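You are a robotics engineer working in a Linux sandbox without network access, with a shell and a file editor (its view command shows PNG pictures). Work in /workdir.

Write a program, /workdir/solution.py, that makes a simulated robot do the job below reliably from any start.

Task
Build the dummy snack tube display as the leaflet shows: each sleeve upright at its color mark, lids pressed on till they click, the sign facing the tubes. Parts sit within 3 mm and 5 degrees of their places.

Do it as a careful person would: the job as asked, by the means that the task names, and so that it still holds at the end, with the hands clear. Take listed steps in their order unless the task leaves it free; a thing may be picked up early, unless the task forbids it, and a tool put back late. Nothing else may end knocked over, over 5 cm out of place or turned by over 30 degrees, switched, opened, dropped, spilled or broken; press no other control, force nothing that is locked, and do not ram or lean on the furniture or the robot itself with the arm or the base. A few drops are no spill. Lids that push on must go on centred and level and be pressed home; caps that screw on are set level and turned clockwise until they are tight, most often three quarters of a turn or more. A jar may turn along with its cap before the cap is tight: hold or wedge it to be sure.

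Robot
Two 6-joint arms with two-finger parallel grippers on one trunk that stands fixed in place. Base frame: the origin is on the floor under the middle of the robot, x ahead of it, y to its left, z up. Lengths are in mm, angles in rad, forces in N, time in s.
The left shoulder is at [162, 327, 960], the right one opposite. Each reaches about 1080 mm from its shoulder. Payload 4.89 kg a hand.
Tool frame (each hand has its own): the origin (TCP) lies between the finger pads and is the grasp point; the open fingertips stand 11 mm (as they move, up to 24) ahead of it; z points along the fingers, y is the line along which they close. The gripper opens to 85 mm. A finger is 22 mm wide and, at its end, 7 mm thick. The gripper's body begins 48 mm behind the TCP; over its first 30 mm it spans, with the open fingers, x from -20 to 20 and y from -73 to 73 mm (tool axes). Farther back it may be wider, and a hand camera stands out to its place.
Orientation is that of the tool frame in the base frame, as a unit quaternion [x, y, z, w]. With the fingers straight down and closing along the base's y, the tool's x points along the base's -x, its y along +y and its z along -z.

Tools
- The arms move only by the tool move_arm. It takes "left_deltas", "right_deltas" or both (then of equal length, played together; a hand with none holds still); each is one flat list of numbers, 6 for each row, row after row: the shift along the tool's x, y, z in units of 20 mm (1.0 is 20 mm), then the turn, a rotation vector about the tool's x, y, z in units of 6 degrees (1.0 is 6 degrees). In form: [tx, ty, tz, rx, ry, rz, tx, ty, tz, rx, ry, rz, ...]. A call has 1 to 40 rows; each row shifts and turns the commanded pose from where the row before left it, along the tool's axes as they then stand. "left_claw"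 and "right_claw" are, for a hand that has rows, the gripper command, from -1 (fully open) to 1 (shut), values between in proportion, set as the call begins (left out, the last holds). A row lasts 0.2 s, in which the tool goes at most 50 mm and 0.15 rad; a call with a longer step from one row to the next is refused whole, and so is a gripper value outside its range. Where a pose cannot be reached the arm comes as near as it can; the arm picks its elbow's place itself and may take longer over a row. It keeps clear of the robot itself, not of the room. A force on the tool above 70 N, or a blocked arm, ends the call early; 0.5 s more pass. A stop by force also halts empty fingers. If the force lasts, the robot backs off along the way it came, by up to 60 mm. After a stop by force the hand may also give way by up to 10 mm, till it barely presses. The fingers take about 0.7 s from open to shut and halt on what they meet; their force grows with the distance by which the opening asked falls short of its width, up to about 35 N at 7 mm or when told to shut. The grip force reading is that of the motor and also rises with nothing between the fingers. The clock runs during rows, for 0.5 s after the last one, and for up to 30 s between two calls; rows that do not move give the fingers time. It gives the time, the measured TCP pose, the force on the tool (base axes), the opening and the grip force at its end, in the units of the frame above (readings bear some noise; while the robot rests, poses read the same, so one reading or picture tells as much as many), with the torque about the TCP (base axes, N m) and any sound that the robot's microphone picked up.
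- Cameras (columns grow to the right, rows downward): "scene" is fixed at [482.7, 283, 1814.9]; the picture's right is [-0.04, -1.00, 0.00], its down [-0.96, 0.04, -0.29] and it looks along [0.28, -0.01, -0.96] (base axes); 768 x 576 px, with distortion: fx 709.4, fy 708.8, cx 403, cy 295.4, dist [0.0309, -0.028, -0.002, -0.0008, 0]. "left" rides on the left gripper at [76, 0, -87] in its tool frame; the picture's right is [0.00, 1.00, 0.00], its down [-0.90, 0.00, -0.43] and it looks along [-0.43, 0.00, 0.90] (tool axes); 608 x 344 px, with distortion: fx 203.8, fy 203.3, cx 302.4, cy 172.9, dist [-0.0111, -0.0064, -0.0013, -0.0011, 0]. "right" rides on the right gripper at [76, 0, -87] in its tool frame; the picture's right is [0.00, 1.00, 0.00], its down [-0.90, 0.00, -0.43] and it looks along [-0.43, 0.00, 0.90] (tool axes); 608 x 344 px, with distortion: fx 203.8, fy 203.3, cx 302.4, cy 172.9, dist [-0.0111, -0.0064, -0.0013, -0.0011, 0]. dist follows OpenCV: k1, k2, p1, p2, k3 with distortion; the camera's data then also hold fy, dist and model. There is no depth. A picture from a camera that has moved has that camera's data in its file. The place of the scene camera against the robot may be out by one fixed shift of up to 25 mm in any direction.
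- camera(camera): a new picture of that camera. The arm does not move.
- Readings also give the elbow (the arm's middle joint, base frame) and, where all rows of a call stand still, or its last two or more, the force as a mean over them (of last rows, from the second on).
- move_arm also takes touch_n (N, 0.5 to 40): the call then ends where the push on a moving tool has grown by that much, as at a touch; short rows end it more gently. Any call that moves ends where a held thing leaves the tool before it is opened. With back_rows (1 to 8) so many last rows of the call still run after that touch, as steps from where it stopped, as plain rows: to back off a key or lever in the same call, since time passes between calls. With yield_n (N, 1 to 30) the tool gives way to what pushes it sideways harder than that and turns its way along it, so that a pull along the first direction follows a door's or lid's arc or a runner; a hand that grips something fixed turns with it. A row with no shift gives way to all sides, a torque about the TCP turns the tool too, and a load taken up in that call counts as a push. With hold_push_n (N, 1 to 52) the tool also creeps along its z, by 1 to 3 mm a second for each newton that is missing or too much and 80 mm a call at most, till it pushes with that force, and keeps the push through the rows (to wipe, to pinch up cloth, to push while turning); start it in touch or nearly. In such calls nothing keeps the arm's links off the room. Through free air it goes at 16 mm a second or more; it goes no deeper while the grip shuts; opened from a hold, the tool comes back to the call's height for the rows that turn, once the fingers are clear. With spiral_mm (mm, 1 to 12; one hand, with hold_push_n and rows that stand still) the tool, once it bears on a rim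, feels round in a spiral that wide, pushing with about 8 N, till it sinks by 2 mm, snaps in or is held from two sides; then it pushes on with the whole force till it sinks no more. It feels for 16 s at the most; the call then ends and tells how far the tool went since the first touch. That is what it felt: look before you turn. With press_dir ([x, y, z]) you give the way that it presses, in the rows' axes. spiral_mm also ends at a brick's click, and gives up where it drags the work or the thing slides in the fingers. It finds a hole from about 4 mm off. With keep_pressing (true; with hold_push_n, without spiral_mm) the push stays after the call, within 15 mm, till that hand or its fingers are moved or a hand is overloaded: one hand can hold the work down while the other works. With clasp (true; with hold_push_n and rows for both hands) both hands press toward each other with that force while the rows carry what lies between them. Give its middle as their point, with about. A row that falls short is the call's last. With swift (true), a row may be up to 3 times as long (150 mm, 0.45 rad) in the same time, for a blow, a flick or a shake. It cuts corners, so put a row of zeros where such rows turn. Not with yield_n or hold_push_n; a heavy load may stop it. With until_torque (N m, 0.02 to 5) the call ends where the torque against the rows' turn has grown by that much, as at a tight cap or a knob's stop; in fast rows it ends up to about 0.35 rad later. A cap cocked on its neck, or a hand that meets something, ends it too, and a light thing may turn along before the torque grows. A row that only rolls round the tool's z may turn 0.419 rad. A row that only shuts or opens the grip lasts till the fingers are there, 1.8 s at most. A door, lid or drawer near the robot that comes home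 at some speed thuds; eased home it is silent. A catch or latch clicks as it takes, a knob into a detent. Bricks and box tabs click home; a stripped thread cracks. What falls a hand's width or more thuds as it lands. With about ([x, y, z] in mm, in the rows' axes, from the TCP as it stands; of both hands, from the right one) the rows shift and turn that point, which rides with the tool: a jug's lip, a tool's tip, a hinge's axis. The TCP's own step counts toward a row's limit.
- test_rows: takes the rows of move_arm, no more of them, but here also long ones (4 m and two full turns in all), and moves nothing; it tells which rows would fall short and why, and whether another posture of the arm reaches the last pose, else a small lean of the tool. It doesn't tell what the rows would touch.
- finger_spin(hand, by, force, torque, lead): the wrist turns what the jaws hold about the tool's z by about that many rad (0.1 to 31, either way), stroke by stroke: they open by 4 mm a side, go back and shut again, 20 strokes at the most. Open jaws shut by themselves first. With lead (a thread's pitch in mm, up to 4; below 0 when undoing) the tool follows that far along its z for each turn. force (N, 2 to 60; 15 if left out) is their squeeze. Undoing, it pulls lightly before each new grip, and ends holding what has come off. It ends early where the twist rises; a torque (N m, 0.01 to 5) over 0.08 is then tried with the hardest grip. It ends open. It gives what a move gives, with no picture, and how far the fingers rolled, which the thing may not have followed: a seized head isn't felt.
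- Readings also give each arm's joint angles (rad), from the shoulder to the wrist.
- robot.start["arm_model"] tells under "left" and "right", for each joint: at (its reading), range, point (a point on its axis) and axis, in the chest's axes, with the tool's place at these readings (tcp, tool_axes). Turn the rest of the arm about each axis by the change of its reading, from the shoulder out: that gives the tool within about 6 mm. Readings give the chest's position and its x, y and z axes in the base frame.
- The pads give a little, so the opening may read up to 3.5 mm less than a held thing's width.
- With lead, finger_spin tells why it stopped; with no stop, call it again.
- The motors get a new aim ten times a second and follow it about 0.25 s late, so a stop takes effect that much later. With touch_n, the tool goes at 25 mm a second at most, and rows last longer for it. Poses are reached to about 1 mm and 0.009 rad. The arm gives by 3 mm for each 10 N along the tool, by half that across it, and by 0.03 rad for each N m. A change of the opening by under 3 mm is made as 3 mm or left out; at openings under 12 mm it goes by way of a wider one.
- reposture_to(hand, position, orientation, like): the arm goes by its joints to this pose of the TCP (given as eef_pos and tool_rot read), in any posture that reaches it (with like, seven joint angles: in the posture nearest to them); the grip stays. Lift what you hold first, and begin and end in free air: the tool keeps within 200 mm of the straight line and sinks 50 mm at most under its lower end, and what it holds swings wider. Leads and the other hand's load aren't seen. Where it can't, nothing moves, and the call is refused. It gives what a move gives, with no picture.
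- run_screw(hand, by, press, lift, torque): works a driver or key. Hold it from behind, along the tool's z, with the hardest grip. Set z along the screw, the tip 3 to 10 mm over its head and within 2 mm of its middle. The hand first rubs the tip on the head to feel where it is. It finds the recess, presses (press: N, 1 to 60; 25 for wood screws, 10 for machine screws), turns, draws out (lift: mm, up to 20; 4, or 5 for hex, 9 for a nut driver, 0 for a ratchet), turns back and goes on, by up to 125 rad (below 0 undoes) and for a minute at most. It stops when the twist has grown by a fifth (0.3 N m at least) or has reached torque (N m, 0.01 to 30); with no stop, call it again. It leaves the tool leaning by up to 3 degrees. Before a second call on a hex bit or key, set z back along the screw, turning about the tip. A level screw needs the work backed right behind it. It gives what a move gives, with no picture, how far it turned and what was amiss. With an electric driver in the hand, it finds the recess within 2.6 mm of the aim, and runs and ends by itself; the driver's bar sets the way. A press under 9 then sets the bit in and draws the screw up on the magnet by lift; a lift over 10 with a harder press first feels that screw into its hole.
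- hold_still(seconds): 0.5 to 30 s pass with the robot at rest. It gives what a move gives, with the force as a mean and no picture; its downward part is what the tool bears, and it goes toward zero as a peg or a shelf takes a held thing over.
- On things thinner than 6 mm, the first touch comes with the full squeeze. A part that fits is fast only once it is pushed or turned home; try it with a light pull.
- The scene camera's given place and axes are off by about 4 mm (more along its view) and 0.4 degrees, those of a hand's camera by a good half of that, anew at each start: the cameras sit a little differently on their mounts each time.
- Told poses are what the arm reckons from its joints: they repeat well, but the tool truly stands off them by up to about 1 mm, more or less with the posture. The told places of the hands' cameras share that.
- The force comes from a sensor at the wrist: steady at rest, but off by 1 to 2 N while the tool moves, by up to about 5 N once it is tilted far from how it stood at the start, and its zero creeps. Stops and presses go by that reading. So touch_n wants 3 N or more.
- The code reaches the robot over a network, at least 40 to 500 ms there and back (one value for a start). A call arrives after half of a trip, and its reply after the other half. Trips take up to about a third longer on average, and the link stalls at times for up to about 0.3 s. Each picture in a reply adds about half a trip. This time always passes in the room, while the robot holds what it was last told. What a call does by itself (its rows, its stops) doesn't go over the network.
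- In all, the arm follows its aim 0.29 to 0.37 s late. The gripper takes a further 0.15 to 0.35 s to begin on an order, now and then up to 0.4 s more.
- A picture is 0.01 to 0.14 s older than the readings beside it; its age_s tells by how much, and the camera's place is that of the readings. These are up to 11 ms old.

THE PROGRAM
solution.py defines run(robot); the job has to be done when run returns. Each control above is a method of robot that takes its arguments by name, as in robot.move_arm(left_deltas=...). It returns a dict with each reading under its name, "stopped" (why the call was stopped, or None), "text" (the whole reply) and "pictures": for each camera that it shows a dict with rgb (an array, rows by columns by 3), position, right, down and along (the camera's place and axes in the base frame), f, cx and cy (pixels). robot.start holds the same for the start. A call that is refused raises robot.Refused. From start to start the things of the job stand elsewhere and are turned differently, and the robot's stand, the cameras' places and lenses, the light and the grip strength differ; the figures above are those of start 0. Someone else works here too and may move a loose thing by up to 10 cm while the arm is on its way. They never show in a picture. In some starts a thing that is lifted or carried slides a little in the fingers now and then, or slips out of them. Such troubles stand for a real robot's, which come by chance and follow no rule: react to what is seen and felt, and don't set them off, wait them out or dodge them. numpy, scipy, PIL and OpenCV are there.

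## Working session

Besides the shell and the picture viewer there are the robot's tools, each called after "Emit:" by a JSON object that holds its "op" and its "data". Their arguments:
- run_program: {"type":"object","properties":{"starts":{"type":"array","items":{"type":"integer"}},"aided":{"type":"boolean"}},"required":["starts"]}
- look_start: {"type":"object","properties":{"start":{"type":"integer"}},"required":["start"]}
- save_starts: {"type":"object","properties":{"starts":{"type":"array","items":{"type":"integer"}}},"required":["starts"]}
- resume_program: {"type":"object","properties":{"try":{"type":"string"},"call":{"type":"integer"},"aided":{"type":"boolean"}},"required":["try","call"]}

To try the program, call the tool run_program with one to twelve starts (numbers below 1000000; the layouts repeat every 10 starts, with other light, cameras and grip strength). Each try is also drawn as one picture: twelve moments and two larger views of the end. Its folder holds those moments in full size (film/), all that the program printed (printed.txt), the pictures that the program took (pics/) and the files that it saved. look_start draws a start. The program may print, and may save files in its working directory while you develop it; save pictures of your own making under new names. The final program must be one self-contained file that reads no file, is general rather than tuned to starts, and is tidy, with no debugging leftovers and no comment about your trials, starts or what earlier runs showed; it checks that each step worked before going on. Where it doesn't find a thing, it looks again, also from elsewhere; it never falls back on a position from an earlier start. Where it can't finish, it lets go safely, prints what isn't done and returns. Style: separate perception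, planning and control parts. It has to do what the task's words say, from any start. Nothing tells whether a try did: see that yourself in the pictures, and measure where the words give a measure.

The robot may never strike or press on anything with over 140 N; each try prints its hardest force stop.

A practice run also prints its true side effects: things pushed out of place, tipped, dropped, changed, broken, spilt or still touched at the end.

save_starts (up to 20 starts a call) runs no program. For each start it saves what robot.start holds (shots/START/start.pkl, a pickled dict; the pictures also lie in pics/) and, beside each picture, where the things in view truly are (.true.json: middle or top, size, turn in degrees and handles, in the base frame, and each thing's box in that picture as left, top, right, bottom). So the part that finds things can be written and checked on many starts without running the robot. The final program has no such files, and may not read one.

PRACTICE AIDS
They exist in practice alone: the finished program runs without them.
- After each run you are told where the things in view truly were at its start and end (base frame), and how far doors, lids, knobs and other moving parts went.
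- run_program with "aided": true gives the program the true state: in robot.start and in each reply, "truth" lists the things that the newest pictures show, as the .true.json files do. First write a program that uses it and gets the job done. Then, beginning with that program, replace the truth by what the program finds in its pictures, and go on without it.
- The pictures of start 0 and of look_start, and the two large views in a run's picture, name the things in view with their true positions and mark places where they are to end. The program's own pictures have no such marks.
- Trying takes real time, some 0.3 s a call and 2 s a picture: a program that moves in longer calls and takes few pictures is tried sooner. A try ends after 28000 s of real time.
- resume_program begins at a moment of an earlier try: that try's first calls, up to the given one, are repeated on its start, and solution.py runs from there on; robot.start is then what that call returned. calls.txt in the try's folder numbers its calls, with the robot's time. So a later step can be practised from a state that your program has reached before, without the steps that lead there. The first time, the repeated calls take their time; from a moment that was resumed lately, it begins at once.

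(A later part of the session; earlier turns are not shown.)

```bash
cd /workdir/dev; cat p3_ctl.py p4_job.py
```

```text
# ======================================================================================
# Control
# ======================================================================================

class Trouble(Exception):
    """A step did not go as planned."""


class Lost(Trouble):
    """The held part has left the fingers."""


class Hand:
    """Moves one hand and keeps its readings.

    Rows count from the commanded pose, which the robot doesn't tell; the aim keeps track of it.
    The camera's told place is steadier than the told tool pose, so each picture trims the latter.
    """

    def __init__(self, rig, name):
        self.rig, self.name = rig, name
        self.arm = Arm(name, rig.robot.start)
        self.trim, self.falls_short = ORIGIN, False
        self.aim = self.frame
        mount = self.frame.inverse() @ camera_frame(rig.robot.start["pictures"][name])
        usual = np.linalg.norm(mount.p - HAND_CAMERA.p) < 3 and angle_between(mount, HAND_CAMERA) < 0.01
        self.mount = HAND_CAMERA if usual else mount

    def _reading(self, key):
        return self.rig.readings[f"{self.name}_{key}"]

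    def _told_frame(self):
        return Frame(np.array(self._reading("eef_pos"), float), Rotation.from_quat(self._reading("tool_rot")).as_matrix())

    @property
    def frame(self):
        """The tool's measured frame."""
        told = self._told_frame()
        return Frame(self.trim.p + told.p, self.trim.R @ told.R)

    @property
    def yaw(self):
        return tool_pose(self.aim)[3]

    @property
    def opening(self):
        return float(self._reading("width"))

    @property
    def grip_force(self):
        return float(self._reading("gripper_force"))

    @property
    def body(self):
        return self.arm.body(self.frame, self.opening)

    def picture(self):
        picture = self.rig.picture(self.name)
        seen, told = camera_frame(picture) @ self.mount.inverse(), self._told_frame()
        self.trim = Frame(seen.p - told.p, seen.R @ told.R.T)
        if not self.falls_short:
            twist = Rotation.from_matrix(seen.R @ self.aim.R.T).as_rotvec()
            play = np.linalg.norm(twist) < 0.02     # the joints' play evens out over several pictures
            self.aim = Frame(seen.p, turn((0.15 if play else 1.0) * twist) @ self.aim.R)
        return picture

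    def _call(self, rows, **options):
        """Why the call was stopped, if it was."""
        options[f"{self.name}_deltas"] = [float(value) for value in np.ravel(rows)]
        try:
            self.rig.move(**options)
        except self.rig.robot.Refused as refusal:
            return f"a move was refused: {refusal}"
        self.falls_short = "out of reach" in self.rig.readings["text"]
        return self.rig.readings["stopped"]

    def follow(self, frames, rest=0, opening=None, **options):
        """Runs through tool frames, one a row, then rests for some rows.

        Tells whether the touch that was asked for ended it. Any other stop is trouble.
        """
        rows = []
        for frame in frames:
            step = self.aim.inverse() @ frame
            rows.append(np.r_[step.p / 20, Rotation.from_matrix(step.R).as_rotvec() / math.radians(6)])
            self.aim = frame
        rows += [np.zeros(6)] * rest
        if opening is not None:
            options[f"{self.name}_claw"] = float(np.clip(1 - opening / 42.5, -1, 1))
        for first in range(0, len(rows), 40):
            stopped = self._call(rows[first:first + 40], **options)
            if stopped:
                self.aim = Frame(self.frame.p, (self.aim if angle_between(self.aim, self.frame) < 0.02 else self.frame).R)
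                if "as much as was asked" in stopped:
                    return True
                raise (Lost if "left the tool" in stopped else Trouble)(stopped)
        return False

    def line(self, *goals, step=20.0, **options):
        """Goes straight to one tool frame after the other."""
        frames = []
        for start, goal in zip((self.aim, *goals), goals):
            spin = Rotation.from_matrix(start.R.T @ goal.R).as_rotvec()
            count = max(1, math.ceil(max(np.linalg.norm(goal.p - start.p), 200 * np.linalg.norm(spin)) / step))
            frames += [Frame(start.p + share * (goal.p - start.p), start.R @ turn(share * spin))
                       for share in np.arange(1, count + 1) / count]
        return self.follow(frames, **options)

    def shift(self, by, **options):
        return self.line(self.aim.shifted(by), **options)

    def grip(self, opening):
        """Sets the fingers' opening and waits for them."""
        self.follow([], rest=3, opening=opening)
        return self.opening

    def holds(self, width):
        return max(width - 7, width / 3) < self.opening < width + 3 and self.grip_force > 0.6

    def take_hold(self, grasp):
        self.grip(grasp.width - grasp.squeeze)
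        return self.holds(grasp.width)

    def back_off(self, distance=60.0):
        self.line(backed(self.aim, distance), step=15.0, rest=2)

    def press_down(self, force):
        """Presses straight down and eases off again, giving way sideways so that nothing is dragged."""
        for push in (force, 1.5):
            self.follow([], rest=6, hold_push_n=push, yield_n=1.5, press_dir=[float(value) for value in -self.aim.R[2]])
        self.aim = self.frame


class Rig:
    """The robot: its newest readings, what it has heard and its two hands."""

    def __init__(self, robot):
        self.robot, self.readings = robot, robot.start
        self.hands = [Hand(self, name) for name in ("left", "right")]
        self.snaps = 0

    def move(self, **options):
        self.readings = self.robot.move_arm(**options)
        self.snaps += any("heard" in line and ("snap" in line or "click" in line)
                          for line in self.readings["text"].splitlines())

    def picture(self, camera):
        return self.robot.camera(camera=camera)["pictures"][camera]


# ======================================================================================
# The job
# ======================================================================================

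ATTEMPTS = 8
CALIBRATION_VIEWS = ((0.0, 0.0, 260), (0.0, 0.25, 215), (0.8, 0.0, 195), (1.6, 0.0, 240), (2.5, 0.0, 205),
                     (0.0, -0.4, 215), (-1.6, -0.4, 215), (-1.6, 0.0, 240))     # yaw, lean, distance
HOPS = [np.zeros(3)] * 2 + [radius * heading(angle) for radius, count in ((1.4, 6), (2.8, 8))
                            for angle in np.arange(count) * 2 * np.pi / count]
SIGN_HOPS = (0.0, 0.5, -0.5, 1.0, -1.0, 1.6, -1.6, 2.2, -2.2)      # across the slot
SIGN_BITE = 7.0     # how deep the sign's first corner goes before the rest follows


class Job:
    """Takes the leaflet's steps one by one, checking each.

    The arm that is nearer to the stand does the work; the other helps with what that one can't reach or see.
    """

    def __init__(self, robot):
        self.rig, self.world = Rig(robot), World()
        self.hand, self.helper = self.rig.hands
        self.grasp = None           # of the held thing
        self.attempt = 0            # how often the present step has been tried before
        self.in_trouble = False
        self.snaps_before = 0       # as the newest part was taken
        self.pressed = set()        # the pockets whose lids are home
        self.sign_home = False
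        self.sign_bias = 0.0        # across the slot, against the way that the sign was left leaning

    def other(self, hand):
        return self.helper if hand is self.hand else self.hand

    # ---- moving the empty hands

    def planner(self, hand):
        world, other = self.world, self.other(hand)
        obstacles = world.things() + [Body(other.body)] + [world.held] * (world.holder == other.name)
        return Planner(hand.arm, world, obstacles, self.attempt)

    def travel(self, hand, goal, opening=None, margin=20.0):
        """Takes a hand to a tool frame, over all loose parts. Tells whether there is a way."""
        planner = self.planner(hand)
        balls = np.vstack([hand_balls(width) for width in {hand.opening, hand.opening if opening is None else opening}])
        way = planner.way(hand.aim, goal, balls, margin, self.world.headroom())
        if way:
            hand.follow(planner.frames_along(way, 38.0), rest=2, opening=opening)
        return bool(way)

    def go(self, hand, goal, opening=None):
        """The same, if need be more closely past things, or by way of the hand's parking place."""
        if not (self.travel(hand, goal, opening) or self.travel(hand, goal, opening, 9.0)
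                or self.travel(hand, hand.arm.parked(), None, 9.0) and self.travel(hand, goal, opening, 9.0)):
            raise Trouble("there is no free way")

    def park(self, hand, bearing=0.6):
        goal = hand.arm.parked(bearing)
        if np.linalg.norm(goal.p - hand.frame.p) > 20 and hand.name != self.world.holder:
            self.go(hand, goal, 85.0)

    def get_clear(self):
        """After trouble, opens a hand that is down among the things and draws it back."""
        for hand in self.rig.hands:
            gap = self.planner(hand).rate([[hand.frame]], hand_balls(hand.opening))[1][0]
            if gap < 15 and hand.name != self.world.holder:
                hand.grip(min(hand.opening + 14, 85))
                hand.back_off()
        self.in_trouble = False

    # ---- looking

    def look(self, hand):
        view = View(hand.picture(), self.world.cameras[hand.name])
        view.mask_robot(np.vstack([hand.frame.carry(hand_balls(hand.opening)), self.other(hand).body]))
        return view

    def look_from_above(self):
        view = View(self.rig.picture("scene"), self.world.cameras["scene"])
        view.mask_robot(np.vstack([hand.body for hand in self.rig.hands]))
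        return view

    def look_at(self, hand, target, distance, cost=None, margin=25.0):
        """A view of a place from a cheap viewpoint, by default with the hand turned as it is. None if there is none."""
        for farther in (0, 60, 130):
            for tool in self.planner(hand).viewpoints(target, distance + farther, cost or posed_like(hand.yaw), margin):
                if self.travel(hand, tool, margin=margin - 5):
                    return self.look(hand)
        return None

    def get_bearings(self):
        """Finds the things, and the true places of the cameras against the stand."""
        world = self.world = World()
        for bearing in np.roll((0.6, 1.1, 0.1), -self.attempt):
            for hand in self.rig.hands:
                self.park(hand, bearing)
            scene = self.look_from_above()
            world.survey(scene)
            if world.stand and world.sign:
                break
        if world.stand is None:
            raise Trouble("the stand is not in sight")
        self.hand, self.helper = sorted(self.rig.hands,
                                        key=lambda hand: np.linalg.norm(hand.arm.mount - world.stand.frame.p))
        self.park(self.helper)
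        hand, as_seen = self.hand, world.stand.frame.p
        outward = hand.arm.bearing(as_seen)
        views = (self.look_at(hand, as_seen, 330, posed_like(outward + yaw), FAR) for yaw in (0.0, 0.8, -0.8))
        if not any(view and world.measure_stand(view) for view in views):
            raise Trouble("the hand's camera doesn't find the stand")
        world.align_scene(scene, as_seen)
        as_seen = world.stand.frame.p
        views = [self.look_at(hand, as_seen + STAND_HEIGHT * UP, distance, posed_like(outward + hand.arm.mirror[1] * yaw, lean))
                 for yaw, lean, distance in CALIBRATION_VIEWS]
        views = list(filter(None, views))
        if len(views) < 4 or not world.calibrate_hand(hand.name, views):
            raise Trouble("the views of the stand don't agree")
        world.align_scene(scene, as_seen)
        for view in views:
            world.review(view)
            world.survey(view)
        if not world.read_marks(views):
            raise Trouble("the marks can't be read")

    def views_of_table(self):
        """Looks from above, then with the hands from more and more places."""
        for hand in self.rig.hands:
            self.park(hand, (0.6, 1.1, 0.1)[self.attempt % 3])
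        yield self.look_from_above()
        for target, turned in search_targets(self.world):
            for hand in (self.hand, self.helper):
                view = self.look_at(hand, target, 300, posed_like(hand.arm.bearing(target) + turned))
                self.park(self.helper)
                if view:
                    yield view
                    break

    def search(self):
        """Looks for what is unaccounted for. In the end, it makes do with poorer likenesses."""
        world, views = self.world, []
        for view in self.views_of_table():
            views.append(view)
            world.review(view)
            world.survey(view)
            if world.is_complete():
                return
        for view in views:
            world.survey(view, FAINT)
        if not world.is_complete():
            world.ruled_out.clear()
            raise Trouble("not all things are found")

    def examine(self, part):
        """Looks at a doubted part from three sides, and feels whether a lid lies on its back."""
        world = self.world
        place = np.r_[part.centre[:2], world.table_z + 25]
        for hand in (self.hand, self.helper):
            self.park(self.other(hand))
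            directions = [heading(hand.arm.bearing(place) + aside) - 1.2 * UP for aside in (0.0, 1.9, -1.9)]
            views = list(filter(None, (self.look_at(hand, place, 260, looking_along(hand.yaw, direction), 30.0)
                                       for direction in directions)))
            if len(views) > 1:
                break
        else:
            world.loose.remove(part)
            raise Trouble("its place can't be seen")
        if world.locate(part, views) and part.kind == "lid" and part in world.loose and world.stands_free(part):
            tool = plan_press(self.planner(hand), part.frame.to_world(SHAPES["lid"].height * UP))
            if tool and self.feel(hand, tool) < -5:
                part.frame = part.frame @ upside_down(SHAPES["lid"].height)
            hand.shift(35 * UP * bool(tool), step=12.0, rest=2)

    def feel(self, hand, tool):
        """Lowers the shut fingertips till they touch. Returns how far above this tool frame that is."""
        self.go(hand, tool.shifted(30 * UP), 0.0)
        hand.picture()
        if not hand.line(tool.shifted(8 * UP), step=5.0, touch_n=4):
            hand.line(tool.shifted(-8 * UP), step=3.0, touch_n=4)
        return hand.frame.p[2] - tool.p[2]

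    # ---- handling a round part

    def take(self, hand, move):
        """Grips a part and carries it over its goal."""
        world, part, grasp, color = self.world, move.thing, move.grasp, move.thing.color
        self.park(self.other(hand))
        self.go(hand, look_pose(world, move.pick), move.opening)
< truncated lines 339-416 >
...art upright and just over its seat."""
        world, hand, part = self.world, self.hand, self.world.held
        shape = SHAPES[part.kind]
        for _ in range(5):
            if not hand.holds(self.grasp.width):
                raise Lost(f"the {part.kind} has left the fingers")
            view = self.look(hand)
            if not world.measure_held(view, hand.frame):
                raise Trouble(f"the {part.kind} is not seen in the fingers")
            if part.frame.tilt > 0.21 or np.linalg.norm((world.grip @ self.grasp.frame).p) > 14:
                raise Trouble(f"the {part.kind} has slid far in the fingers")
            if not world.measure_stand(view, [part]):
                raise Trouble("the stand is not where it was")
            error = world.seat(index, part.kind) + offset + (shape.entry - shape.seat + 3.5) * UP - part.frame.p
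            if np.linalg.norm(error[:2]) > 25:
                raise Trouble("the stand has been moved")
            if part.frame.tilt > 0.025:
                level = np.cross(part.frame.R[:, 2], UP)
                hand.line(hand.aim.turned(level, part.frame.p).shifted(error + 5 * UP), step=8.0, rest=2)
            elif np.linalg.norm(error[:2]) > 0.6 or abs(error[2]) > 2.5:
                hand.shift(error, step=6.0, rest=2)
            else:
                hand.aim = hand.aim.shifted(np.r_[error[:2], 0])
                return

    def insert(self, index):
        """Lowers the held part onto its seat, lifting and aiming anew where it lands on a rim."""
        world, hand, part = self.world, self.hand, self.world.held
        drop = SHAPES[part.kind].entry - SHAPES[part.kind].seat

        def height():
            return (hand.frame @ world.grip).p[2] - world.seat(index, part.kind)[2]

        for number, offset in enumerate(HOPS):
            self.line_up(index, offset)
            if part.kind == "sleeve":       # on a rim, it slides in its light grip
                hand.shift(-13 * UP, step=3.0, touch_n=5, rest=1)
                world.measure_held(self.look(hand), hand.frame)
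            if part.kind != "sleeve" or height() < drop - 4:
                hand.shift(-(height() + 4) * UP, step=3.0 if drop < 30 else 4.5, touch_n=5)
            if height() > 2.5 and part.kind == "lid" and number:
                hand.shift(-(height() + 6) * UP, step=3.0, touch_n=13)
            if height() < 2.5:
                part.frame = Frame(np.r_[(hand.frame @ world.grip).p[:2], world.seat(index, part.kind)[2]])
                return
            hand.line(Frame(hand.frame.p + (drop + 4 - height()) * UP, hand.aim.R), step=6.0, rest=2)
        raise Trouble(f"the {part.kind} doesn't go home")

    def add_part(self, kind):
        """Adds one part of a kind to a pocket that lacks it."""
        world, hand = self.world, self.hand
        parts = [part for part in world.loose if part.kind == kind]
        for part in parts:
            view = kind == "sleeve" and part.color is None and self.look_at(hand, part.centre, 210)
            if view:
                world.measure(view, part)
        plan = plan_seating(self.planner(hand), kind)
        if plan is None and not pairings(world, kind):
            for part in parts:
                world.doubt(part)
            raise Trouble("no sleeve shows the colour that is wanted")
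        if plan is None:
            return self.relocate(parts[self.attempt % len(parts)])
        index, move = plan
        self.take(hand, move)
        self.insert(index)
        part, part.sure = move.thing, False
        self.release(hand)
        view = self.look(hand)
        world.measure_stand(view, [part])
        if not world.measure_placed(view, part, index):
            raise Trouble(f"the {kind} doesn't sit right")
        world.stack(part, index)

    def press_lid(self, index):
        world, hand = self.world, self.hand
        tool = plan_press(self.planner(hand), world.stacks[index][-1].frame.p + SHAPES["lid"].height * UP)
        if tool is None:
            raise Trouble("the lid can't be reached")
        height = self.feel(hand, tool)
        for force in (30, 40, 50) if abs(height) < 4 else ():
            hand.press_down(force)
            if self.rig.snaps > self.snaps_before or force == 50 and self.attempt > 1:
                self.pressed.add(index)
                break
        hand.shift(35 * UP, step=12.0, rest=2)
        if index not in self.pressed:
            world.unstack(index)
            raise Trouble("the lid doesn't click home")

    # ---- handling the sign

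    def inspect_sign(self, hand):
        """Measures the upright sign from both ends of its front, or as near to that as the arm gets."""
        world, sign, views = self.world, self.world.sign, []
        for aside, across in ((-0.3, 0.6), (0.3, 0.6), (0.0, -0.6)):
            direction = sign.frame.R @ [aside, across, -0.8]
            view = self.look_at(hand, sign.centre, 290, looking_along(hand.yaw, direction), 35.0)
            if view and world.held and not views:
                world.measure_held(view, self.other(hand).frame)
            if view and world.sign_is_in_slot():
                world.register(view, 1.5)
            views += filter(None, [view])
            if len(views) >= 2 and world.measure_sign(views):
                return views
        if world.held is None:
            world.doubt(sign)
        raise Trouble("the sign is not where it was")

    def grip_sign(self, hand, move, views):
        world = self.world
        self.go(hand, look_pose(world, move.pick), move.opening)
        view = self.look(hand)
        if world.sign_is_gone(view) or not world.measure_sign(views + [view]):
            raise Trouble("the sign is not where it was")
        if hand.line(move.pick, touch_n=6, rest=1):
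            raise Trouble("the fingers met something on their way to the sign")
        hand.picture()
        hand.shift(move.pick.p - hand.frame.p, rest=1)
        if not hand.take_hold(move.grasp):
            raise Trouble("the grip on the sign failed")
        hand.picture()
        if world.held:
            self.release(self.other(hand))
        self.grasp = move.grasp
        world.take_up(world.sign, hand.name, between_pads(hand.frame.inverse() @ world.sign.frame))

    def fetch_sign(self):
        """Brings the sign over the slot, by way of the helper if the working arm can't reach it."""
        world, hand, helper = self.world, self.hand, self.helper
        if world.held is None and plan_sign(self.planner(hand)) is None:
            self.park(hand)
            views = self.inspect_sign(helper)
            move = plan_handover(self.planner(helper), self.planner(hand))
            if move is None:
                raise Trouble("the sign can't be taken")
            self.grip_sign(helper, move, views)
            self.carry(helper, move.hover)
        self.park(helper)
        views = self.inspect_sign(hand)
        move = plan_sign(self.planner(hand))
        if move is None:
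            raise Trouble("the sign needs another grasp")
        self.grip_sign(hand, move, views)
        self.park(helper)
        self.carry(hand, move.hover)

    def measure_sign_in_hand(self):
        """The holding hand's camera sees the sign only edge-on, so the helper sees whether it has slid."""
        world, helper, slot = self.world, self.helper, self.world.slot()
        front, back = (slot.R @ [0, side, -0.7] for side in (1, -1))
        view = self.look_at(helper, slot.p + 70 * UP, 340, looking_along(helper.yaw, front, back), 40.0)
        if view and world.register(view, 3.0) and world.measure_held(view, self.hand.frame):
            world.grip = between_pads(world.grip)

    def line_up_sign(self, corner, across):
        """Brings the sign's near corner just over the slot."""
        world, hand, sign = self.world, self.hand, self.world.sign
        for _ in range(3):
            view = self.look(hand)
            sign.frame = hand.frame @ world.grip
            if not world.measure_stand(view, [sign]):
                raise Trouble("the stand is not where it was")
            slot = world.slot()
            entry = sign_entry(slot, corner, 3.0).shifted(across * slot.R[:, 1])
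            error = entry.to_world(corner) - sign.frame.to_world(corner)
            if np.linalg.norm(error) > 45:
                raise Trouble("the stand has been moved")
            if angle_between(entry, sign.frame) > 0.025:
                hand.line(entry.shifted(6 * UP) @ world.grip.inverse(), step=5.0, rest=2)
            elif abs(error @ slot.R[:, 1]) > 0.4 or np.linalg.norm(error) > 1.5:
                hand.shift(error, step=5.0, rest=2)
            else:
                hand.aim = hand.aim.shifted(error * [1, 1, 0])
                return

    def insert_sign(self):
        """Sets the corner under the hand into the slot, then lets the rest of the edge follow."""
        world, hand, corner = self.world, self.hand, near_corner(self.world.grip.inverse())

        def held():
            world.sign.frame = hand.frame @ world.grip
            return world.sign.frame

        for number, across in enumerate(SIGN_HOPS):
            if number % 3 == 0:
                self.measure_sign_in_hand()
            self.line_up_sign(corner, across)
            slot = world.slot()
            hand.shift(-(3.0 + SIGN_BITE) * UP, step=1.0, touch_n=3)
            depth = SLOT_DEPTH - slot.to_local(held().to_world(corner))[2]
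            if depth > SIGN_BITE - 2.5:
                break
            hand.shift((depth + 3.0) * UP, step=4.0, rest=2)
        else:
            raise Trouble("the sign doesn't find the slot")
        hand.picture()
        press = math.copysign(2.0 + min(self.attempt, 3), corner[0])    # on the slot's end, so that the far corner fits
        error = corner + (press, 0, SLOT_DEPTH - SIGN_BITE) - slot.to_local(held().to_world(corner))
        hand.shift(slot.R @ (error * [1, 0, 1]), step=2.0, touch_n=5)
        hand.line(hand.aim.turned(math.asin(held().R[2, 0]) * slot.R[:, 1], held().to_world(corner)), step=2.0, touch_n=5)
        hand.shift(-0.7 * press * slot.R[:, 0], step=1.0)
        hand.shift(-(SLOT_DEPTH - SIGN_BITE + 3) * UP, step=2.0, touch_n=5)
        hand.picture()
        held()
        self.measure_sign_in_hand()
        if not world.sign_is_in_slot():
            raise Trouble("the sign doesn't go down the slot")

    def straddle_sign(self):
        """Brings the open fingers astride the sign in its slot."""
        hand, upright = self.hand, self.world.slot() @ self.grasp.frame
        self.go(hand, backed(upright, 55), SIGN_OPENING)
        hand.picture()
        if hand.line(upright, touch_n=6, rest=1):
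            raise Trouble("the fingers met something on their way to the sign")

    def steady_sign(self):
        hand, slot = self.hand, self.world.slot()
        for across, step in steadying_strokes(slot, hand.frame, hand.grip(STEADYING_OPENING)):
            hand.picture()
            error = across + self.sign_bias - slot.to_local(hand.frame.to_world(PAD))[1]
            hand.shift(error * slot.R[:, 1], step=step, rest=2)
        hand.back_off(50.0)

    def add_sign(self):
        world, hand, sign = self.world, self.hand, self.world.sign
        if world.holder == hand.name:
            self.carry(hand, sign_entry(world.slot(), near_corner(world.grip.inverse()), HOVER) @ world.grip.inverse())
        elif world.held or not world.sign_is_in_slot():
            self.fetch_sign()
        else:
            self.straddle_sign()
        if world.held:
            self.insert_sign()
            world.let_go()
        self.steady_sign()
        self.park(self.helper)
        sign.error = 2.0
        self.inspect_sign(hand)
        if world.sign_is_in_slot():
            self.sign_home = abs(world.sign_lean()) < 2.2
            self.sign_bias = np.clip(self.sign_bias - np.sign(world.sign_lean()), -2, 2)

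    def find_sign(self):
        world = self.world
        world.rest = world.sign = None
        self.search()

    # ---- the whole

    def next_step(self):
        """The name and the action of what is to be done next, or None."""
        world = self.world
        if self.in_trouble:
            return "getting clear", self.get_clear
        if world.marks is None:
            return "finding the stand", self.get_bearings
        if world.held and world.held.kind in SHAPES:
            return f"putting a {world.held.kind} aside", self.put_aside
        if world.held:
            return "setting up the sign", self.add_sign
        for part in world.loose:
            if not part.sure:
                return f"examining a {part.kind}", partial(self.examine, part)
        if not world.is_complete():
            return "finding all things", self.search
        if not world.sign.sure:
            return "finding the sign", self.find_sign
        for part in world.loose:
            if not world.stands_free(part):
                return f"setting a {part.kind} upright", partial(self.relocate, part)
        for index, stack in enumerate(world.stacks):
            if len(stack) == len(SHAPES) and index not in self.pressed:
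                return "pressing a lid", partial(self.press_lid, index)
        for kind in SHAPES:
            if world.open_pockets(kind):
                return f"adding a {kind}", partial(self.add_part, kind)
        return None if self.sign_home else ("setting up the sign", self.add_sign)

    def undone(self):
        """What the display still lacks."""
        lacks = [f"{list(SHAPES)[level]} {index + 1}" for level in range(len(SHAPES))
                 for index, stack in enumerate(self.world.stacks) if len(stack) <= level]
        lacks += [f"the press on lid {index + 1}" for index in range(3) if index not in self.pressed]
        return lacks + ["the sign"] * (not self.sign_home)

    def try_step(self, name, action):
        try:
            action()
        except Trouble as trouble:
            print(f"{name}: {trouble}")
            self.in_trouble = True
            if isinstance(trouble, Lost) and self.world.held:
                self.world.held.frame = self.holding_hand().frame @ self.world.grip
                self.world.doubt(self.world.let_go())

    def run(self):
        attempts = collections.Counter()
        while step := self.next_step():
            key = step[0], len(self.undone())
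            self.attempt = attempts[key]
            attempts[key] += 1
            if self.attempt == ATTEMPTS * (3 if self.in_trouble else 1):
                break
            self.try_step(*step)
        if self.world.held:
            self.try_step("letting go", partial(self.set_down, self.holding_hand()))
        for hand in self.rig.hands:
            self.try_step("parking", partial(self.park, hand))
        print(f"Not done: {', '.join(self.undone())}." if self.undone() else "The display is built.")


def run(robot):
    Job(robot).run()
```

```bash
cd /workdir/dev; sed -n 183,268p p4_job.py
```

```text
    def take(self, hand, move):
        """Grips a part and carries it over its goal."""
        world, part, grasp, color = self.world, move.thing, move.grasp, move.thing.color
        self.park(self.other(hand))
        self.go(hand, look_pose(world, move.pick), move.opening)
        if part not in world.review(self.look(hand)) and not (part.sure and self.attempt > 1):
            world.doubt(part)
            raise Trouble(f"the {part.kind} is not where it was")
        ways_in = [move.pick, backed(move.pick, 20), backed(move.pick, 45)]
        spare, gap = self.planner(hand).without(part).rate([ways_in], hand_balls(move.opening))
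        if part.color != color or spare[0] < 0 or gap[0] < 2:
            raise Trouble(f"the {part.kind} needs another grasp")
        part.sure = False
        if hand.line(backed(move.pick, 50), move.pick, touch_n=8, rest=1):
            raise Trouble(f"the fingers met something on their way to the {part.kind}")
        if world.measure(self.look(hand), part) is False:
            raise Trouble(f"the {part.kind} is no longer there")
        if np.linalg.norm(move.pick.p - hand.frame.p) > 1.2:
            hand.shift(move.pick.p - hand.frame.p, touch_n=8)
        if not hand.take_hold(grasp):
            raise Trouble(f"the grip on the {part.kind} failed")
        view = self.look(hand)
        part.frame = part.frame.shifted(-hand.frame.to_local(part.centre)[1] * hand.frame.R[:, 1])
        world.measure(view, part, least_share=0.25)
        part.sure, self.grasp, self.snaps_before = True, grasp, self.rig.snaps
        world.take_up(part, hand.name, hand.frame.inverse() @ part.frame)
        self.carry(hand, move.hover)

    def lift(self, hand):
        """The tool's frame once the held thing is clear, and the grasp as it now is."""
        world = self.world
        world.held.frame = hand.frame @ world.grip
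        return (lift_pose(hand.arm, hand.aim, clear_height(world, world.held)),
                replace(self.grasp, frame=world.grip.inverse()))

    def carry(self, hand, hover):
        world, planner, (lift, grasp) = self.world, self.planner(hand), self.lift(hand)
        way = carrying_way(planner, world.held, grasp, lift, hover)
        if way is None:
            raise Trouble(f"there is no way for the {world.held.kind}")
        hand.line(lift, step=7.0)
        hand.follow(planner.frames_along(way, 22.0), rest=2)
        world.held.frame = hand.frame @ world.grip

    def release(self, hand):
        self.world.let_go()
        hand.grip(self.grasp.width + 12)
        hand.back_off()

    def set_down(self, hand):
        """Lowers the held thing till it touches and lets go. How it comes to rest remains to be seen."""
        world, thing = self.world, self.world.held
        thing.frame = hand.frame @ world.grip
        hand.shift((world.table_z - 2 - thing.surface()[:, 2].min()) * UP, step=3.0, touch_n=4)
        thing.frame = hand.frame @ world.grip
        world.doubt(thing)
        self.release(hand)

    def holding_hand(self):
        return next(hand for hand in self.rig.hands if hand.name == self.world.holder)

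    def put_aside(self):
        """Sets the held part down on the table, to be taken anew."""
        hand, (lift, grasp) = self.holding_hand(), self.lift(self.holding_hand())
        hover = plan_setting_down(self.planner(hand), self.world.held, grasp, lift)
        if hover is None:
            raise Trouble("there is no place for it")
        self.carry(hand, hover)
        self.set_down(hand)

    def relocate(self, part):
        """Leaves a part upright, or nearer to that, where the working arm can take it."""
        for hand in (self.hand, self.helper):
            move = plan_relocation(self.planner(hand), part, self.hand.arm)
            if move:
                self.take(hand, move)
                self.world.measure_held(self.look(hand), hand.frame)
                return self.set_down(hand)
        self.world.doubt(part)
        raise Trouble(f"the {part.kind} can't be taken")

    def line_up(self, index, offset):
        """Brings the held part upright and just over its seat."""
        world, hand, part = self.world, self.hand, self.world.held
        shape = SHAPES[part.kind]
```

```bash
cd /workdir/dev; cat p1_world.py
```

```text
def small_motion(values):
    return Frame(np.array(values[:3], float), turn(values[3:6]))


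def refit(sightings, frame, pivot, spread, reaches=(4.0, 2.5, 1.5, 1.5)):
    """Fits a thing's frame to its edges. Returns the frame and the fit.

    The spread tells how far it may shift along and turn about the pivot's axes, and the glow.
    """
    free = np.flatnonzero(spread)

    def placed(values):
        full = np.zeros(7)
        full[free] = values
        return pivot @ small_motion(full) @ pivot.inverse() @ frame, full[6]

    def model(values):
        moved, glow = placed(values)
        return [(sighting.view.frame.inverse() @ moved, glow) for sighting in sightings]

    fit = adjust(sightings, model, np.array(spread, float)[free], reaches)
    return placed(fit.values)[0], fit


def rate(view, kind, frame, depth):
    """How well a thing with this frame suits the picture, and the share of its outline that is in sight."""
    edges, share = edge_scores(view, kind, frame.p[None], frame.R, depth)
    return edges[0] * math.sqrt(color_scores(view, kind, frame.p[None], frame.R, depth, glare=True)[0]), share[0]


def facing_pixels(view, frame, points, normals, depth, least_cosine=0.08):
    """The pixels of those of a thing's points that are in sight and face the camera."""
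    local = view.frame.to_local(frame.to_world(points))
    facing = (unit(frame.to_local(view.frame.p) - points) * normals).sum(-1) > least_cosine
    return view.lens(local[view.unhidden(local, depth) & facing])


def color_counts(view, frame, points, normals, depth):
    """How many of those show each of the sleeves' colours."""
    pixels = facing_pixels(view, frame, points, normals, depth)
    return np.array([view.at(view.colors[name], pixels).sum() for name in COLORS], float)


def side_colors(view, sleeve, depth, heights=(20, 35, 50, 65, 75)):
    normals = np.array([heading(angle) for angle in np.arange(36) * np.pi / 18 for _ in heights])
    points = SHAPES["sleeve"].radius * normals + np.outer(np.tile(heights, 36), UP)
    return color_counts(view, sleeve.frame, points, normals, depth)


def band_evidence(view, sleeve, depth):
    """How many more points show the sleeve's colour at its top than at its foot, where the silver band is."""
    top = SHAPES["sleeve"].height
    return side_colors(view, sleeve, depth, (top - 2.5, top - 4)).max() - side_colors(view, sleeve, depth, (2.5, 4)).max()


FOUND = 0.6         # the least score of a thing that is found anew
FAINT = 0.35        # the same, where nothing better is found
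STILL_THERE = 0.42  # the least score of a thing that is seen where it is expected
PART_HEIGHT = 86.0  # no part stands taller on the table


class World:
    """What is known of the table, kept up to date from the pictures."""

    def __init__(self):
        self.table_z = NOMINAL_TABLE_Z
        self.cameras = {"scene": Calibration(30.0), "left": Calibration(2.5), "right": Calibration(2.5)}
        self.stand = self.leaflet = self.rest = self.sign = None
        self.stand_home = None          # the stand's frame as measured from many sides
        self.marks = None               # the colour at each pocket
        self.loose = []                 # the parts that are not yet in the display
        self.stacks = ([], [], [])      # the parts at each pocket, from the bottom up
        self.held = self.holder = self.grip = None      # a thing, the hand's name, its frame in the tool's
        self.last_seen = None           # the place of the thing that was last missed
        self.fell_from = 0.0            # the height of its top over the table
        self.ruled_out = []             # (kind, place) of what looked like a part and was none
        self.trodden = []               # places on which things have stood: the table spans them

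    def things(self, without=()):
        every = [self.stand, self.leaflet, self.rest, self.sign, *self.loose, *itertools.chain(*self.stacks)]
        return [thing for thing in every if thing and thing is not self.held and thing not in without]

    def lacking(self, kind):
        """How many parts of a kind are unaccounted for."""
        return 3 - sum(thing.kind == kind for thing in itertools.chain(self.loose, *self.stacks))

    def is_complete(self):
        return self.stand and self.sign and not any(self.lacking(kind) for kind in SHAPES)

    def headroom(self):
        """The height over the table below which there may be something that is not where it is thought to be."""
        if not (self.sign and self.sign.sure):
            return SIGN_HEIGHT + 40
        if self.marks is None or self.is_complete() and all(part.sure for part in self.loose):
            return PART_HEIGHT + 18
        return max(PART_HEIGHT + STAND_HEIGHT, self.fell_from) + 15

    def open_pockets(self, kind):
        """Those at which a part of this kind comes next."""
        return [index for index, stack in enumerate(self.stacks) if len(stack) == list(SHAPES).index(kind)]

    def pocket(self, index):
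        """The middle of a pocket's floor."""
        return self.stand.frame.to_world([POCKET_X[index], POCKET_Y, STAND_HEIGHT - POCKET_DEPTH])

    def seat(self, index, kind):
        """Where the foot of the next part at a pocket belongs: centred on the part that is there."""
        stack = self.stacks[index]
        middle = stack[-1].frame.p if stack else self.pocket(index)
        return np.r_[middle[:2], self.pocket(index)[2] + SHAPES[kind].seat]

    def slot(self):
        """The frame of the sign once it is home."""
        return self.stand.frame @ Frame(np.array([0.0, SLOT_Y, STAND_HEIGHT - SLOT_DEPTH]))

    def ground(self, step, near=None, within=750.0):
        """A grid of points on the table's plane, or on the stand where that is."""
        if self.stand is None:
            return grid(np.arange(350, 1200, step), np.arange(-1150, 1150, step), [self.table_z])
        offsets = grid(*[np.arange(-within, within, step)] * 2, [0])
        return self.ground_under((self.stand.frame.p if near is None else near)
                                 + offsets[np.linalg.norm(offsets, axis=1) < within])

    def ground_under(self, points, inset=0.0):
        """The points of the table, or of the stand's top, under these."""
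        below = points * [1, 1, 0] + self.table_z * UP
        return below + np.multiply.outer(self.stand.distance(below + STAND_HEIGHT / 2 * UP) < -inset, STAND_HEIGHT * UP)

    def stands_free(self, part):
        """Whether a part stands upright on the table."""
        return part.frame.tilt < 0.01 and abs(part.frame.p[2] - self.table_z) < 1.5

    def move_stand(self, frame):
        """The parts in the display go along."""
        change = frame @ self.stand.frame.inverse()
        for thing in [self.stand, *itertools.chain(*self.stacks)]:
            thing.frame = change @ thing.frame

    def take_up(self, thing, holder, grip):
        self.held, self.holder, self.grip = thing, holder, grip

    def let_go(self):
        """Takes note that the held thing is out of the fingers, and returns it."""
        thing = self.held
        self.held = self.holder = self.grip = None
        return thing

    def doubt(self, thing):
        """Takes note that a thing may have been moved, or have fallen from where it was."""
        thing.sure, self.last_seen = False, thing.centre
        self.fell_from = thing.surface()[:, 2].max() - self.table_z

    def stack(self, part, index):
        part.sure = True
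        self.loose.remove(part)
        self.stacks[index].append(part)

    def unstack(self, index):
        self.loose.append(self.stacks[index].pop())
        self.doubt(self.loose[-1])

    # ---- finding what is not known

    def survey(self, view, least=FOUND):
        """Looks for all that is unaccounted for."""
        if self.stand is None:
            self.stand = self._find_one(view, "stand", self.ground(8.0))
            if self.stand is None:
                return
        if self.leaflet is None:
            self.leaflet = self._find_one(view, "leaflet", self.ground(12.0, within=600.0), LEAFLET_LEAN)
        if self.rest is None and self.sign is None:
            ground = self.ground(7.0)
            self.rest = self._find_one(view, "rest", ground[ground[:, 2] < self.table_z + 1], least=0.55)
            self.sign = self.rest and Thing("sign", self.rest.frame.shifted(REST_FLOOR * UP), self.rest.error)
        self._find_parts(view, least)

    def _find_one(self, view, kind, ground, tilt=0.0, least=0.65):
        found = find(view, kind, ground, view.depth_of(self.things()), tilt, 3)
        return Thing(kind, found[0][1], view.error(found[0][1].p)) if found and found[0][0] > least else None

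    def _find_parts(self, view, least):
        """Once the work has begun, parts may have fallen over, and what is found wants a closer look.

        A poorer likeness will do near the place where a thing was missed.
        """
        begun, depth, ground = self.marks is not None, view.depth_of(self.things()), self.ground(4.0)
        ground = ground[view.error(ground) < view.calibration.slack + 4.5]
        found = [(score + 0.2 * (self.last_seen is not None and math.dist(frame.p[:2], self.last_seen[:2]) < 200),
                  Thing(kind, frame, view.error(frame.p) + 1, not begun))
                 for kind in SHAPES if self.lacking(kind) for tilt in (0.0,) + begun * FALLEN_TILTS[kind]
                 for score, frame in find(view, kind, ground, depth, tilt, self.lacking(kind) + 4)]
        for score, part in sorted(found, key=lambda pair: -pair[0]):
            crowded = any(thing.distance(part.centre) < 6 for thing in self.things())
            ruled_out = any(kind == part.kind and np.linalg.norm(place - part.centre) < 40 for kind, place in self.ruled_out)
            if score < least or not self.lacking(part.kind) or crowded or ruled_out:
                continue
            self.measure(view, part)
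            if not begun:
                self.trodden.append(part.frame.p)
            elif part.color and part.color in [thing.color for thing in self.things()]:
                continue
            self.loose.append(part)

    def locate(self, part, views):
        """Finds how a doubted part lies, near where it was. If it is not there, it is unaccounted for."""
        kind, shape = part.kind, SHAPES[part.kind]
        stacked = [other for other in itertools.chain(*self.stacks) if other.kind != kind]
        depths = [view.depth_of(self.things([part, *stacked])) for view in views]
        tries = []
        for rough in self._rough_frames(part, views, depths):
            for frame in (rough, rough @ upside_down(shape.height))[:1 + (shape.height > 40)]:
                guess = Thing(kind, frame, 1.0)
                guess.frame = refit([Sighting(view, kind, depth) for view, depth in zip(views, depths)], frame,
                                    Frame(guess.centre, frame.R), [3, 3, 3, 0.1, 0.1, 0, 0.3], (3.0, 2.0, 1.5, 1.5))[0]
                tries.append((self._credit(guess, views, depths), guess))
        score, guess = max(tries, key=lambda pair: pair[0])
        if score < STILL_THERE:
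            self.loose.remove(part)
            self.ruled_out.append((kind, part.centre))
            return False
        part.frame, part.error, part.sure, part.votes = self._settled(guess), 1.0, True, guess.votes
        self.ruled_out.clear()
        for index in self.open_pockets(kind):
            if self.is_seated(part, index):
                part.frame = Frame(np.r_[part.frame.p[:2], self.seat(index, kind)[2]])
                self.stack(part, index)
        return True

    def is_seated(self, part, index):
        """Whether a part is home at a pocket. A weight on its pocket's rim is only a little off."""
        most_tilt, most_off = (0.05, 2.2) if part.kind == "weight" else (0.1, 3.5)
        return (part.frame.tilt < most_tilt and np.linalg.norm(part.frame.p - self.seat(index, part.kind)) < most_off
                and (part.kind != "sleeve" or part.color == self.marks[index]))

    def _rough_frames(self, part, views, depths):
        """Frames that suit the views: bred from ways to rest on the ground or a seat, and from any pose at all."""
        kind, ground = part.kind, self.ground(4.0, part.centre, 135.0)
        groups = [[frame for view, depth in zip(views, depths) for _, frame in find(view, kind, ground, depth, tilt, 2)]
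                  for tilt in (0.0,) + FALLEN_TILTS[kind]]
        groups += [[Frame(self.seat(index, kind)) for index in self.open_pockets(kind)]]
        for group in filter(None, groups):
            yield swarm(views, depths, kind, np.array([Thing(kind, frame).centre for frame in group]),
                        np.array([frame.R[:, 2] for frame in group]))
        random = np.random.default_rng(0)
        centres = np.r_[part.centre[:2], self.table_z] + random.uniform((-90, -90, 8), (90, 90, 160), (30000, 3))
        yield swarm(views, depths, kind, centres, random.normal(size=centres.shape))

    def _credit(self, guess, views, depths):
        """How well a guess at a part suits the views; nothing if it can't be so."""
        if guess.kind == "lid" and guess.frame.tilt > np.pi / 2:
            guess.frame = guess.frame @ upside_down(SHAPES["lid"].height)
        points = guess.surface()
        sunk = (np.maximum(self.ground_under(points, 4.0)[:, 2] - POCKET_DEPTH, self.table_z) - points[:, 2]).max()
        if sunk > 5 or any(other.kind == guess.kind and other.sure and other.distance(guess.centre) < 3
                           for other in self.things()):
            return 0.0
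        scores = sorted(rate(view, guess.kind, guess.frame, depth)[0] for view, depth in zip(views, depths))
        score = np.average(scores, weights=np.minimum(np.arange(len(scores)) + 0.5, 1))
        if guess.kind == "sleeve":
            guess.votes = sum(side_colors(view, guess, depth) for view, depth in zip(views, depths))
            band = sum(band_evidence(view, guess, depth) for view, depth in zip(views, depths))
            return score + 0.15 * math.tanh(band / 30) if guess.color else 0.0
        return score

    def _settled(self, part):
        """A part's frame, set right on the ground if it all but rests there."""
        frame = Frame(part.frame.p, axes_along(part.frame.R[:, 2]))
        for tilt in (0.0, np.pi / 2, np.pi):
            rested = resting(part.kind, self.ground_under(part.centre), frame.yaw, tilt)
            if abs(frame.tilt - tilt) < 0.07 and abs(Thing(part.kind, rested).centre[2] - part.centre[2]) < 2.5:
                return rested
        return frame

    # ---- following what is known

    def measure(self, view, part, least_share=0.45):
        """Fits a resting part anew. Tells whether it is there, or None if too little of it is in sight."""
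        depth, error = view.depth_of(self.things([part])), view.error(part.frame.p)
        if rate(view, part.kind, part.frame, depth)[1] < least_share:
            return None
        slack = 1.5 * max(min(part.error, 5.0), min(error, 5.0)) + 1
        pixels = slack * view.focal[0] / np.linalg.norm(part.centre - view.frame.p)
        frame, fit = refit([Sighting(view, part.kind, depth)], part.frame, Frame(part.centre),
                           [slack, slack, 0, 0, 0, 0 if part.upright else 0.1, 0.3], (np.clip(pixels, 3, 7), 2.5, 1.5, 1.5))
        score, share = rate(view, part.kind, frame, depth)
        if score < STILL_THERE and (fit.match < 0.55 or error > 1.5):
            return False if share > 0.75 and score < 0.25 and fit.match < 0.45 else None
        if error <= part.error + 0.3 or np.linalg.norm(frame.p - part.frame.p) > slack:
            part.frame, part.error = frame, error
        if part.kind == "sleeve":
            part.votes = part.votes + side_colors(view, part, depth)
        return True

    def review(self, view):
        """Checks the loose parts that are well in sight, doubting those that are gone. Returns those seen."""
        seen = []
        for part in self.loose:
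            near = part is not self.held and part.sure and view.error(part.frame.p) < view.calibration.slack + 4
            there = self.measure(view, part) if near else None
            if there:
                seen.append(part)
            elif there is False:
                self.doubt(part)
        return seen

    def measure_stand(self, view, also=()):
        """Fits the stand anew in a hand's view. Tells whether it is seen.

        Unless the picture clearly shows that it has moved, it is taken to be near its home.
        """
        depth, home = view.depth_of(self.things() + list(also)), self.stand_home
        if home:
            frame, fit = self._fit_stand(view, depth, home, [1.2, 1.2, 0.5, 0, 0, 0.005])
            moved = np.abs(Thing("stand", frame).surface() - Thing("stand", home).surface()).max()
            if fit.count > 25 and fit.match > (0.45 if moved < 2 else 0.7):
                self.move_stand(frame)
                self.stand_home = frame if moved > 3 else home
            if fit.count <= 25 or fit.match > 0.45:
                return True
        places = grid(*[np.arange(-130, 131, 8.0)] * 2, [0]) + self.stand.frame.p
        roughs = [self.stand.frame] + [frame for _, frame in find(view, "stand", places, depth, 0.0, 2)]
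        frame, fit = max((self._fit_stand(view, depth, rough, [3, 3, 1 if home else 4, 0, 0, 0.02]) for rough in roughs),
                         key=lambda pair: pair[1].match * (pair[1].count > 40))
        if fit.count <= 40 or fit.match < 0.7:
            return False
        self.move_stand(frame)
        self.stand_home = home and frame
        return True

    @staticmethod
    def _fit_stand(view, depth, rough, slack):
        return refit([Sighting(view, "stand", depth)], rough, rough, slack + [0.3], (6.0, 3.0, 2.0, 1.5, 1.5))

    def register(self, view, slack):
        """Corrects the place of a view's camera by the stand. Tells whether that is seen well enough."""
        rough, depth = view.frame, view.depth_of(self.things() + [self.held] * bool(self.held))
        fit = adjust([Sighting(view, "stand", depth)],
                     lambda values: [((rough @ small_motion(values)).inverse() @ self.stand.frame, values[6])],
                     [slack] * 3 + [0.005] * 3 + [0.3], (4.0, 3.0, 2.0, 1.5))
        if fit.match > 0.45:
            view.frame = rough @ small_motion(fit.values)
        return fit.match > 0.45

    def calibrate_hand(self, name, views):
        """Fits the stand, the table's height and the true place of a hand's camera to several views."""
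        stand = self.stand.frame
        sightings = [Sighting(view, "stand", view.depth_of(self.things())) for view in views]

        def placed(values):
            return Frame(stand.p + values[:3], turn_z(values[3]) @ stand.R)

        def model(values):
            frame, correction = placed(values), small_motion(values[4:10])
            return [((view.told @ correction @ small_motion(own)).inverse() @ frame, own[6])
                    for view, own in zip(views, values[10:].reshape(-1, 7))]

        each_view = [0.2, 0.2, 0.2, 0.0007, 0.0007, 0.0007, 0.4]
        fit = adjust(sightings, model, [6, 6, 6, 0.03, 3, 3, 3, 0.006, 0.006, 0.006] + each_view * len(views),
                     (9.0, 6.0, 3.0, 2.0, 1.5, 1.5))
        if fit.match < 0.87:
            return False
        self.cameras[name] = Calibration(0.0, small_motion(fit.values[4:10]))
        self.move_stand(placed(fit.values))
        self.stand_home, self.table_z = self.stand.frame, self.stand.frame.p[2]
        for view in views:
            view.frame, view.calibration = view.told @ self.cameras[name].correction, self.cameras[name]
        return True

    def align_scene(self, view, stand_as_seen):
        """Corrects the scene camera, and all that it has found, by the stand's true place."""
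        shift = self.stand.frame.p - stand_as_seen
        for thing in self.things([self.stand]):
            thing.frame, thing.error = thing.frame.shifted(shift), 4.0
        rough = view.frame = view.frame.shifted(shift)
        self.register(view, 15.0)
        self.cameras["scene"] = view.calibration = Calibration(2.0, view.told.inverse() @ view.frame)
        for thing, tilt in [(self.leaflet, LEAFLET_LEAN), (self.rest, 0.0)] + [(part, 0.0) for part in self.loose]:
            if thing:
                ray = rough.to_local(thing.centre) @ view.frame.R.T
                place = view.frame.p + ray * (thing.centre[2] - view.frame.p[2]) / ray[2]
                thing.frame = resting(thing.kind, np.r_[place[:2], self.table_z], thing.frame.yaw, tilt)
        if self.rest:
            self.sign.frame = self.rest.frame.shifted(REST_FLOOR * UP)
        self.trodden = [thing.frame.p for thing in self.things()]

    def read_marks(self, views):
        counts = np.zeros((3, len(COLORS)))
        for view in views:
            depth = view.depth_of(self.things())
            for index, x in enumerate(POCKET_X):
                points = grid(x + np.linspace(-20, 20, 5), MARK_Y + np.array([-2, 2]), [STAND_HEIGHT])
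                counts[index] += color_counts(view, self.stand.frame, points, UP, depth)
        order = max(itertools.permutations(range(3)), key=lambda order: counts[range(3), order].sum())
        if (counts[range(3), order] > 5).sum() >= 2:
            self.marks = [COLORS[index] for index in order]
        return self.marks

    def measure_held(self, view, tool):
        """Sees whether the held thing has slid or turned between the pads, and how. Tells whether it is seen.

        A slide is believed only if it suits the picture clearly better, a turn the more so, above all a lid's.
        """
        kind, before = self.held.kind, tool @ self.grip
        depth = view.depth_of(self.things() if kind == "sign" else [])
        pads = tool @ Frame(np.array([0.0, 0.0, 8.0]))
        slack = np.array([2, 0.3, 2, 0.004, 0.025, 0] if kind in SHAPES else [3, 0.8, 3, 0.003, 0.025, 0.003])

        def fitted(frame, shares, doubt):
            sighting = Sighting(view, kind, depth, self.stand, aloft=True)
            frame, fit = refit([sighting], frame, pads, [*slack * shares, 0.3], (2.5, 2.0, 1.5, 1.5))
            return fit.match - doubt - (1.2 if kind == "lid" else 0.3) * angle_between(frame, before), fit.match, frame

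        def slid(angle):
            tipped = before.turned(angle * tool.R[:, 1], pads.p)
            places = tipped.p + grid(np.arange(-15, 16, 1.5), [0], np.arange(-12, 25, 1.5)) @ tool.R.T
            return Frame(places[edge_scores(view, kind, places, tipped.R, depth, aloft=True)[0].argmax()], tipped.R)

        tries = [unmoved := fitted(before, [0.2, 1, 0.2, 1, 0.15, 1], 0.0)]
        if unmoved[1] < 0.8:
            tries += [fitted(frame, [1, 1, 1, 1, 0.1, 1], 0.05) for frame in (before, slid(0.0))]
            tries += [fitted(slid(angle), 1, 0.1) for angle in np.radians(np.arange(-33, 34, 3 if kind in SHAPES else 1.5))]
        _, match, frame = best = max(tries, key=lambda fit: fit[0])
        if match > 0.28 and best is not unmoved:
            self.grip = tool.inverse() @ frame
        self.held.frame = tool @ self.grip
        return match > 0.28

    def measure_placed(self, view, part, index):
        """Fits a part that has just been let go at a pocket. Tells whether it is seen in its place.

        Glare may wash out most of a weight's edges against the white stand.
        """
        depth = view.depth_of([thing for thing in self.things([part])
                               if np.linalg.norm((thing.frame.p - part.frame.p)[:2]) > 20])
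        slack, least = (0.4, 0.15) if part.kind == "weight" else (1.5, 0.3)
        frame, fit = refit([Sighting(view, part.kind, depth)], part.frame, Frame(part.centre),
                           [slack, slack, slack / 2, 0, 0, 0, 0.3], (3.5, 2.0, 1.5, 1.5))
        part.frame = frame
        return (min(edge_scores(view, part.kind, frame.p[None], frame.R, depth)[0][0], fit.match) > least
                and np.linalg.norm(frame.p - self.pocket(index) - SHAPES[part.kind].seat * UP) < 4.0)

    def measure_sign(self, views):
        """Fits the upright sign to some views, turning its frame round if it faces the other way."""
        sign = self.sign
        depths = [view.depth_of(self.things([sign])) for view in views]
        points = grid(np.linspace(-85, 85, 8), [0], np.linspace(30, 170, 6))
        pinkness = 0.0
        for view, depth, side in [(*pair, side) for pair in zip(views, depths) for side in (-1, 1)]:
            pixels = facing_pixels(view, sign.frame, points, np.array([0, side, 0]), depth, 0.2)
            pinkness -= side * (view.at(view.colors["pink"], pixels).sum() - 0.25 * len(pixels))
        frame = sign.frame if pinkness >= 0 else sign.frame @ standing(0, 0, 0, np.pi)
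        sightings = [Sighting(view, "sign", depth, self.stand) for view, depth in zip(views, depths)]
        slack = sign.error + 2
        reaches = (12.0, 8.0, 5.0, 3.0, 2.0, 1.5) if slack > 4 else (4.0, 2.5, 1.5)
        tries = [refit(sightings, frame.turned(lean * frame.R[:, 0], frame.p), frame,
                       [slack, slack, slack / 4, 0.04, slack / 400, slack / 150, 0], reaches)
                 for lean in (0.0, 0.018, -0.018, 0.036, -0.036, 0.054, -0.054)]
        frame, fit = max(tries, key=lambda pair: pair[1].match)
        if abs(pinkness) < 4 or fit.match < 0.35 or fit.count < 60:
            return False
        sign.frame, sign.error, sign.sure = frame, 1.0, True
        return True

    def sign_is_gone(self, view):
        """Whether a view shows that the sign is no longer where it was measured."""
        sighting, frame = Sighting(view, "sign", view.depth_of(self.things([self.sign])), self.stand), self.sign.frame
        fit = refit([sighting], frame, frame, [1.5, 1.5, 0.5, 0.005, 0.002, 0.005, 0.3], (4.0, 2.0, 1.5))[1]
        return fit.count > 30 and fit.match < 0.5

    def sign_is_in_slot(self):
        ends = np.array([[-SIGN_HALF, 0, 0], [SIGN_HALF, 0, 0]])
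        return (np.abs(self.slot().to_local(self.sign.frame.to_world(ends)) - ends) < (4.5, 5.0, 6.0)).all()

    def sign_lean(self):
        """How far the middle of the sign in its slot is off toward the stand's back."""
        return self.slot().to_local(self.sign.frame.to_world(SIGN_HEIGHT * UP))[1] / 2
```

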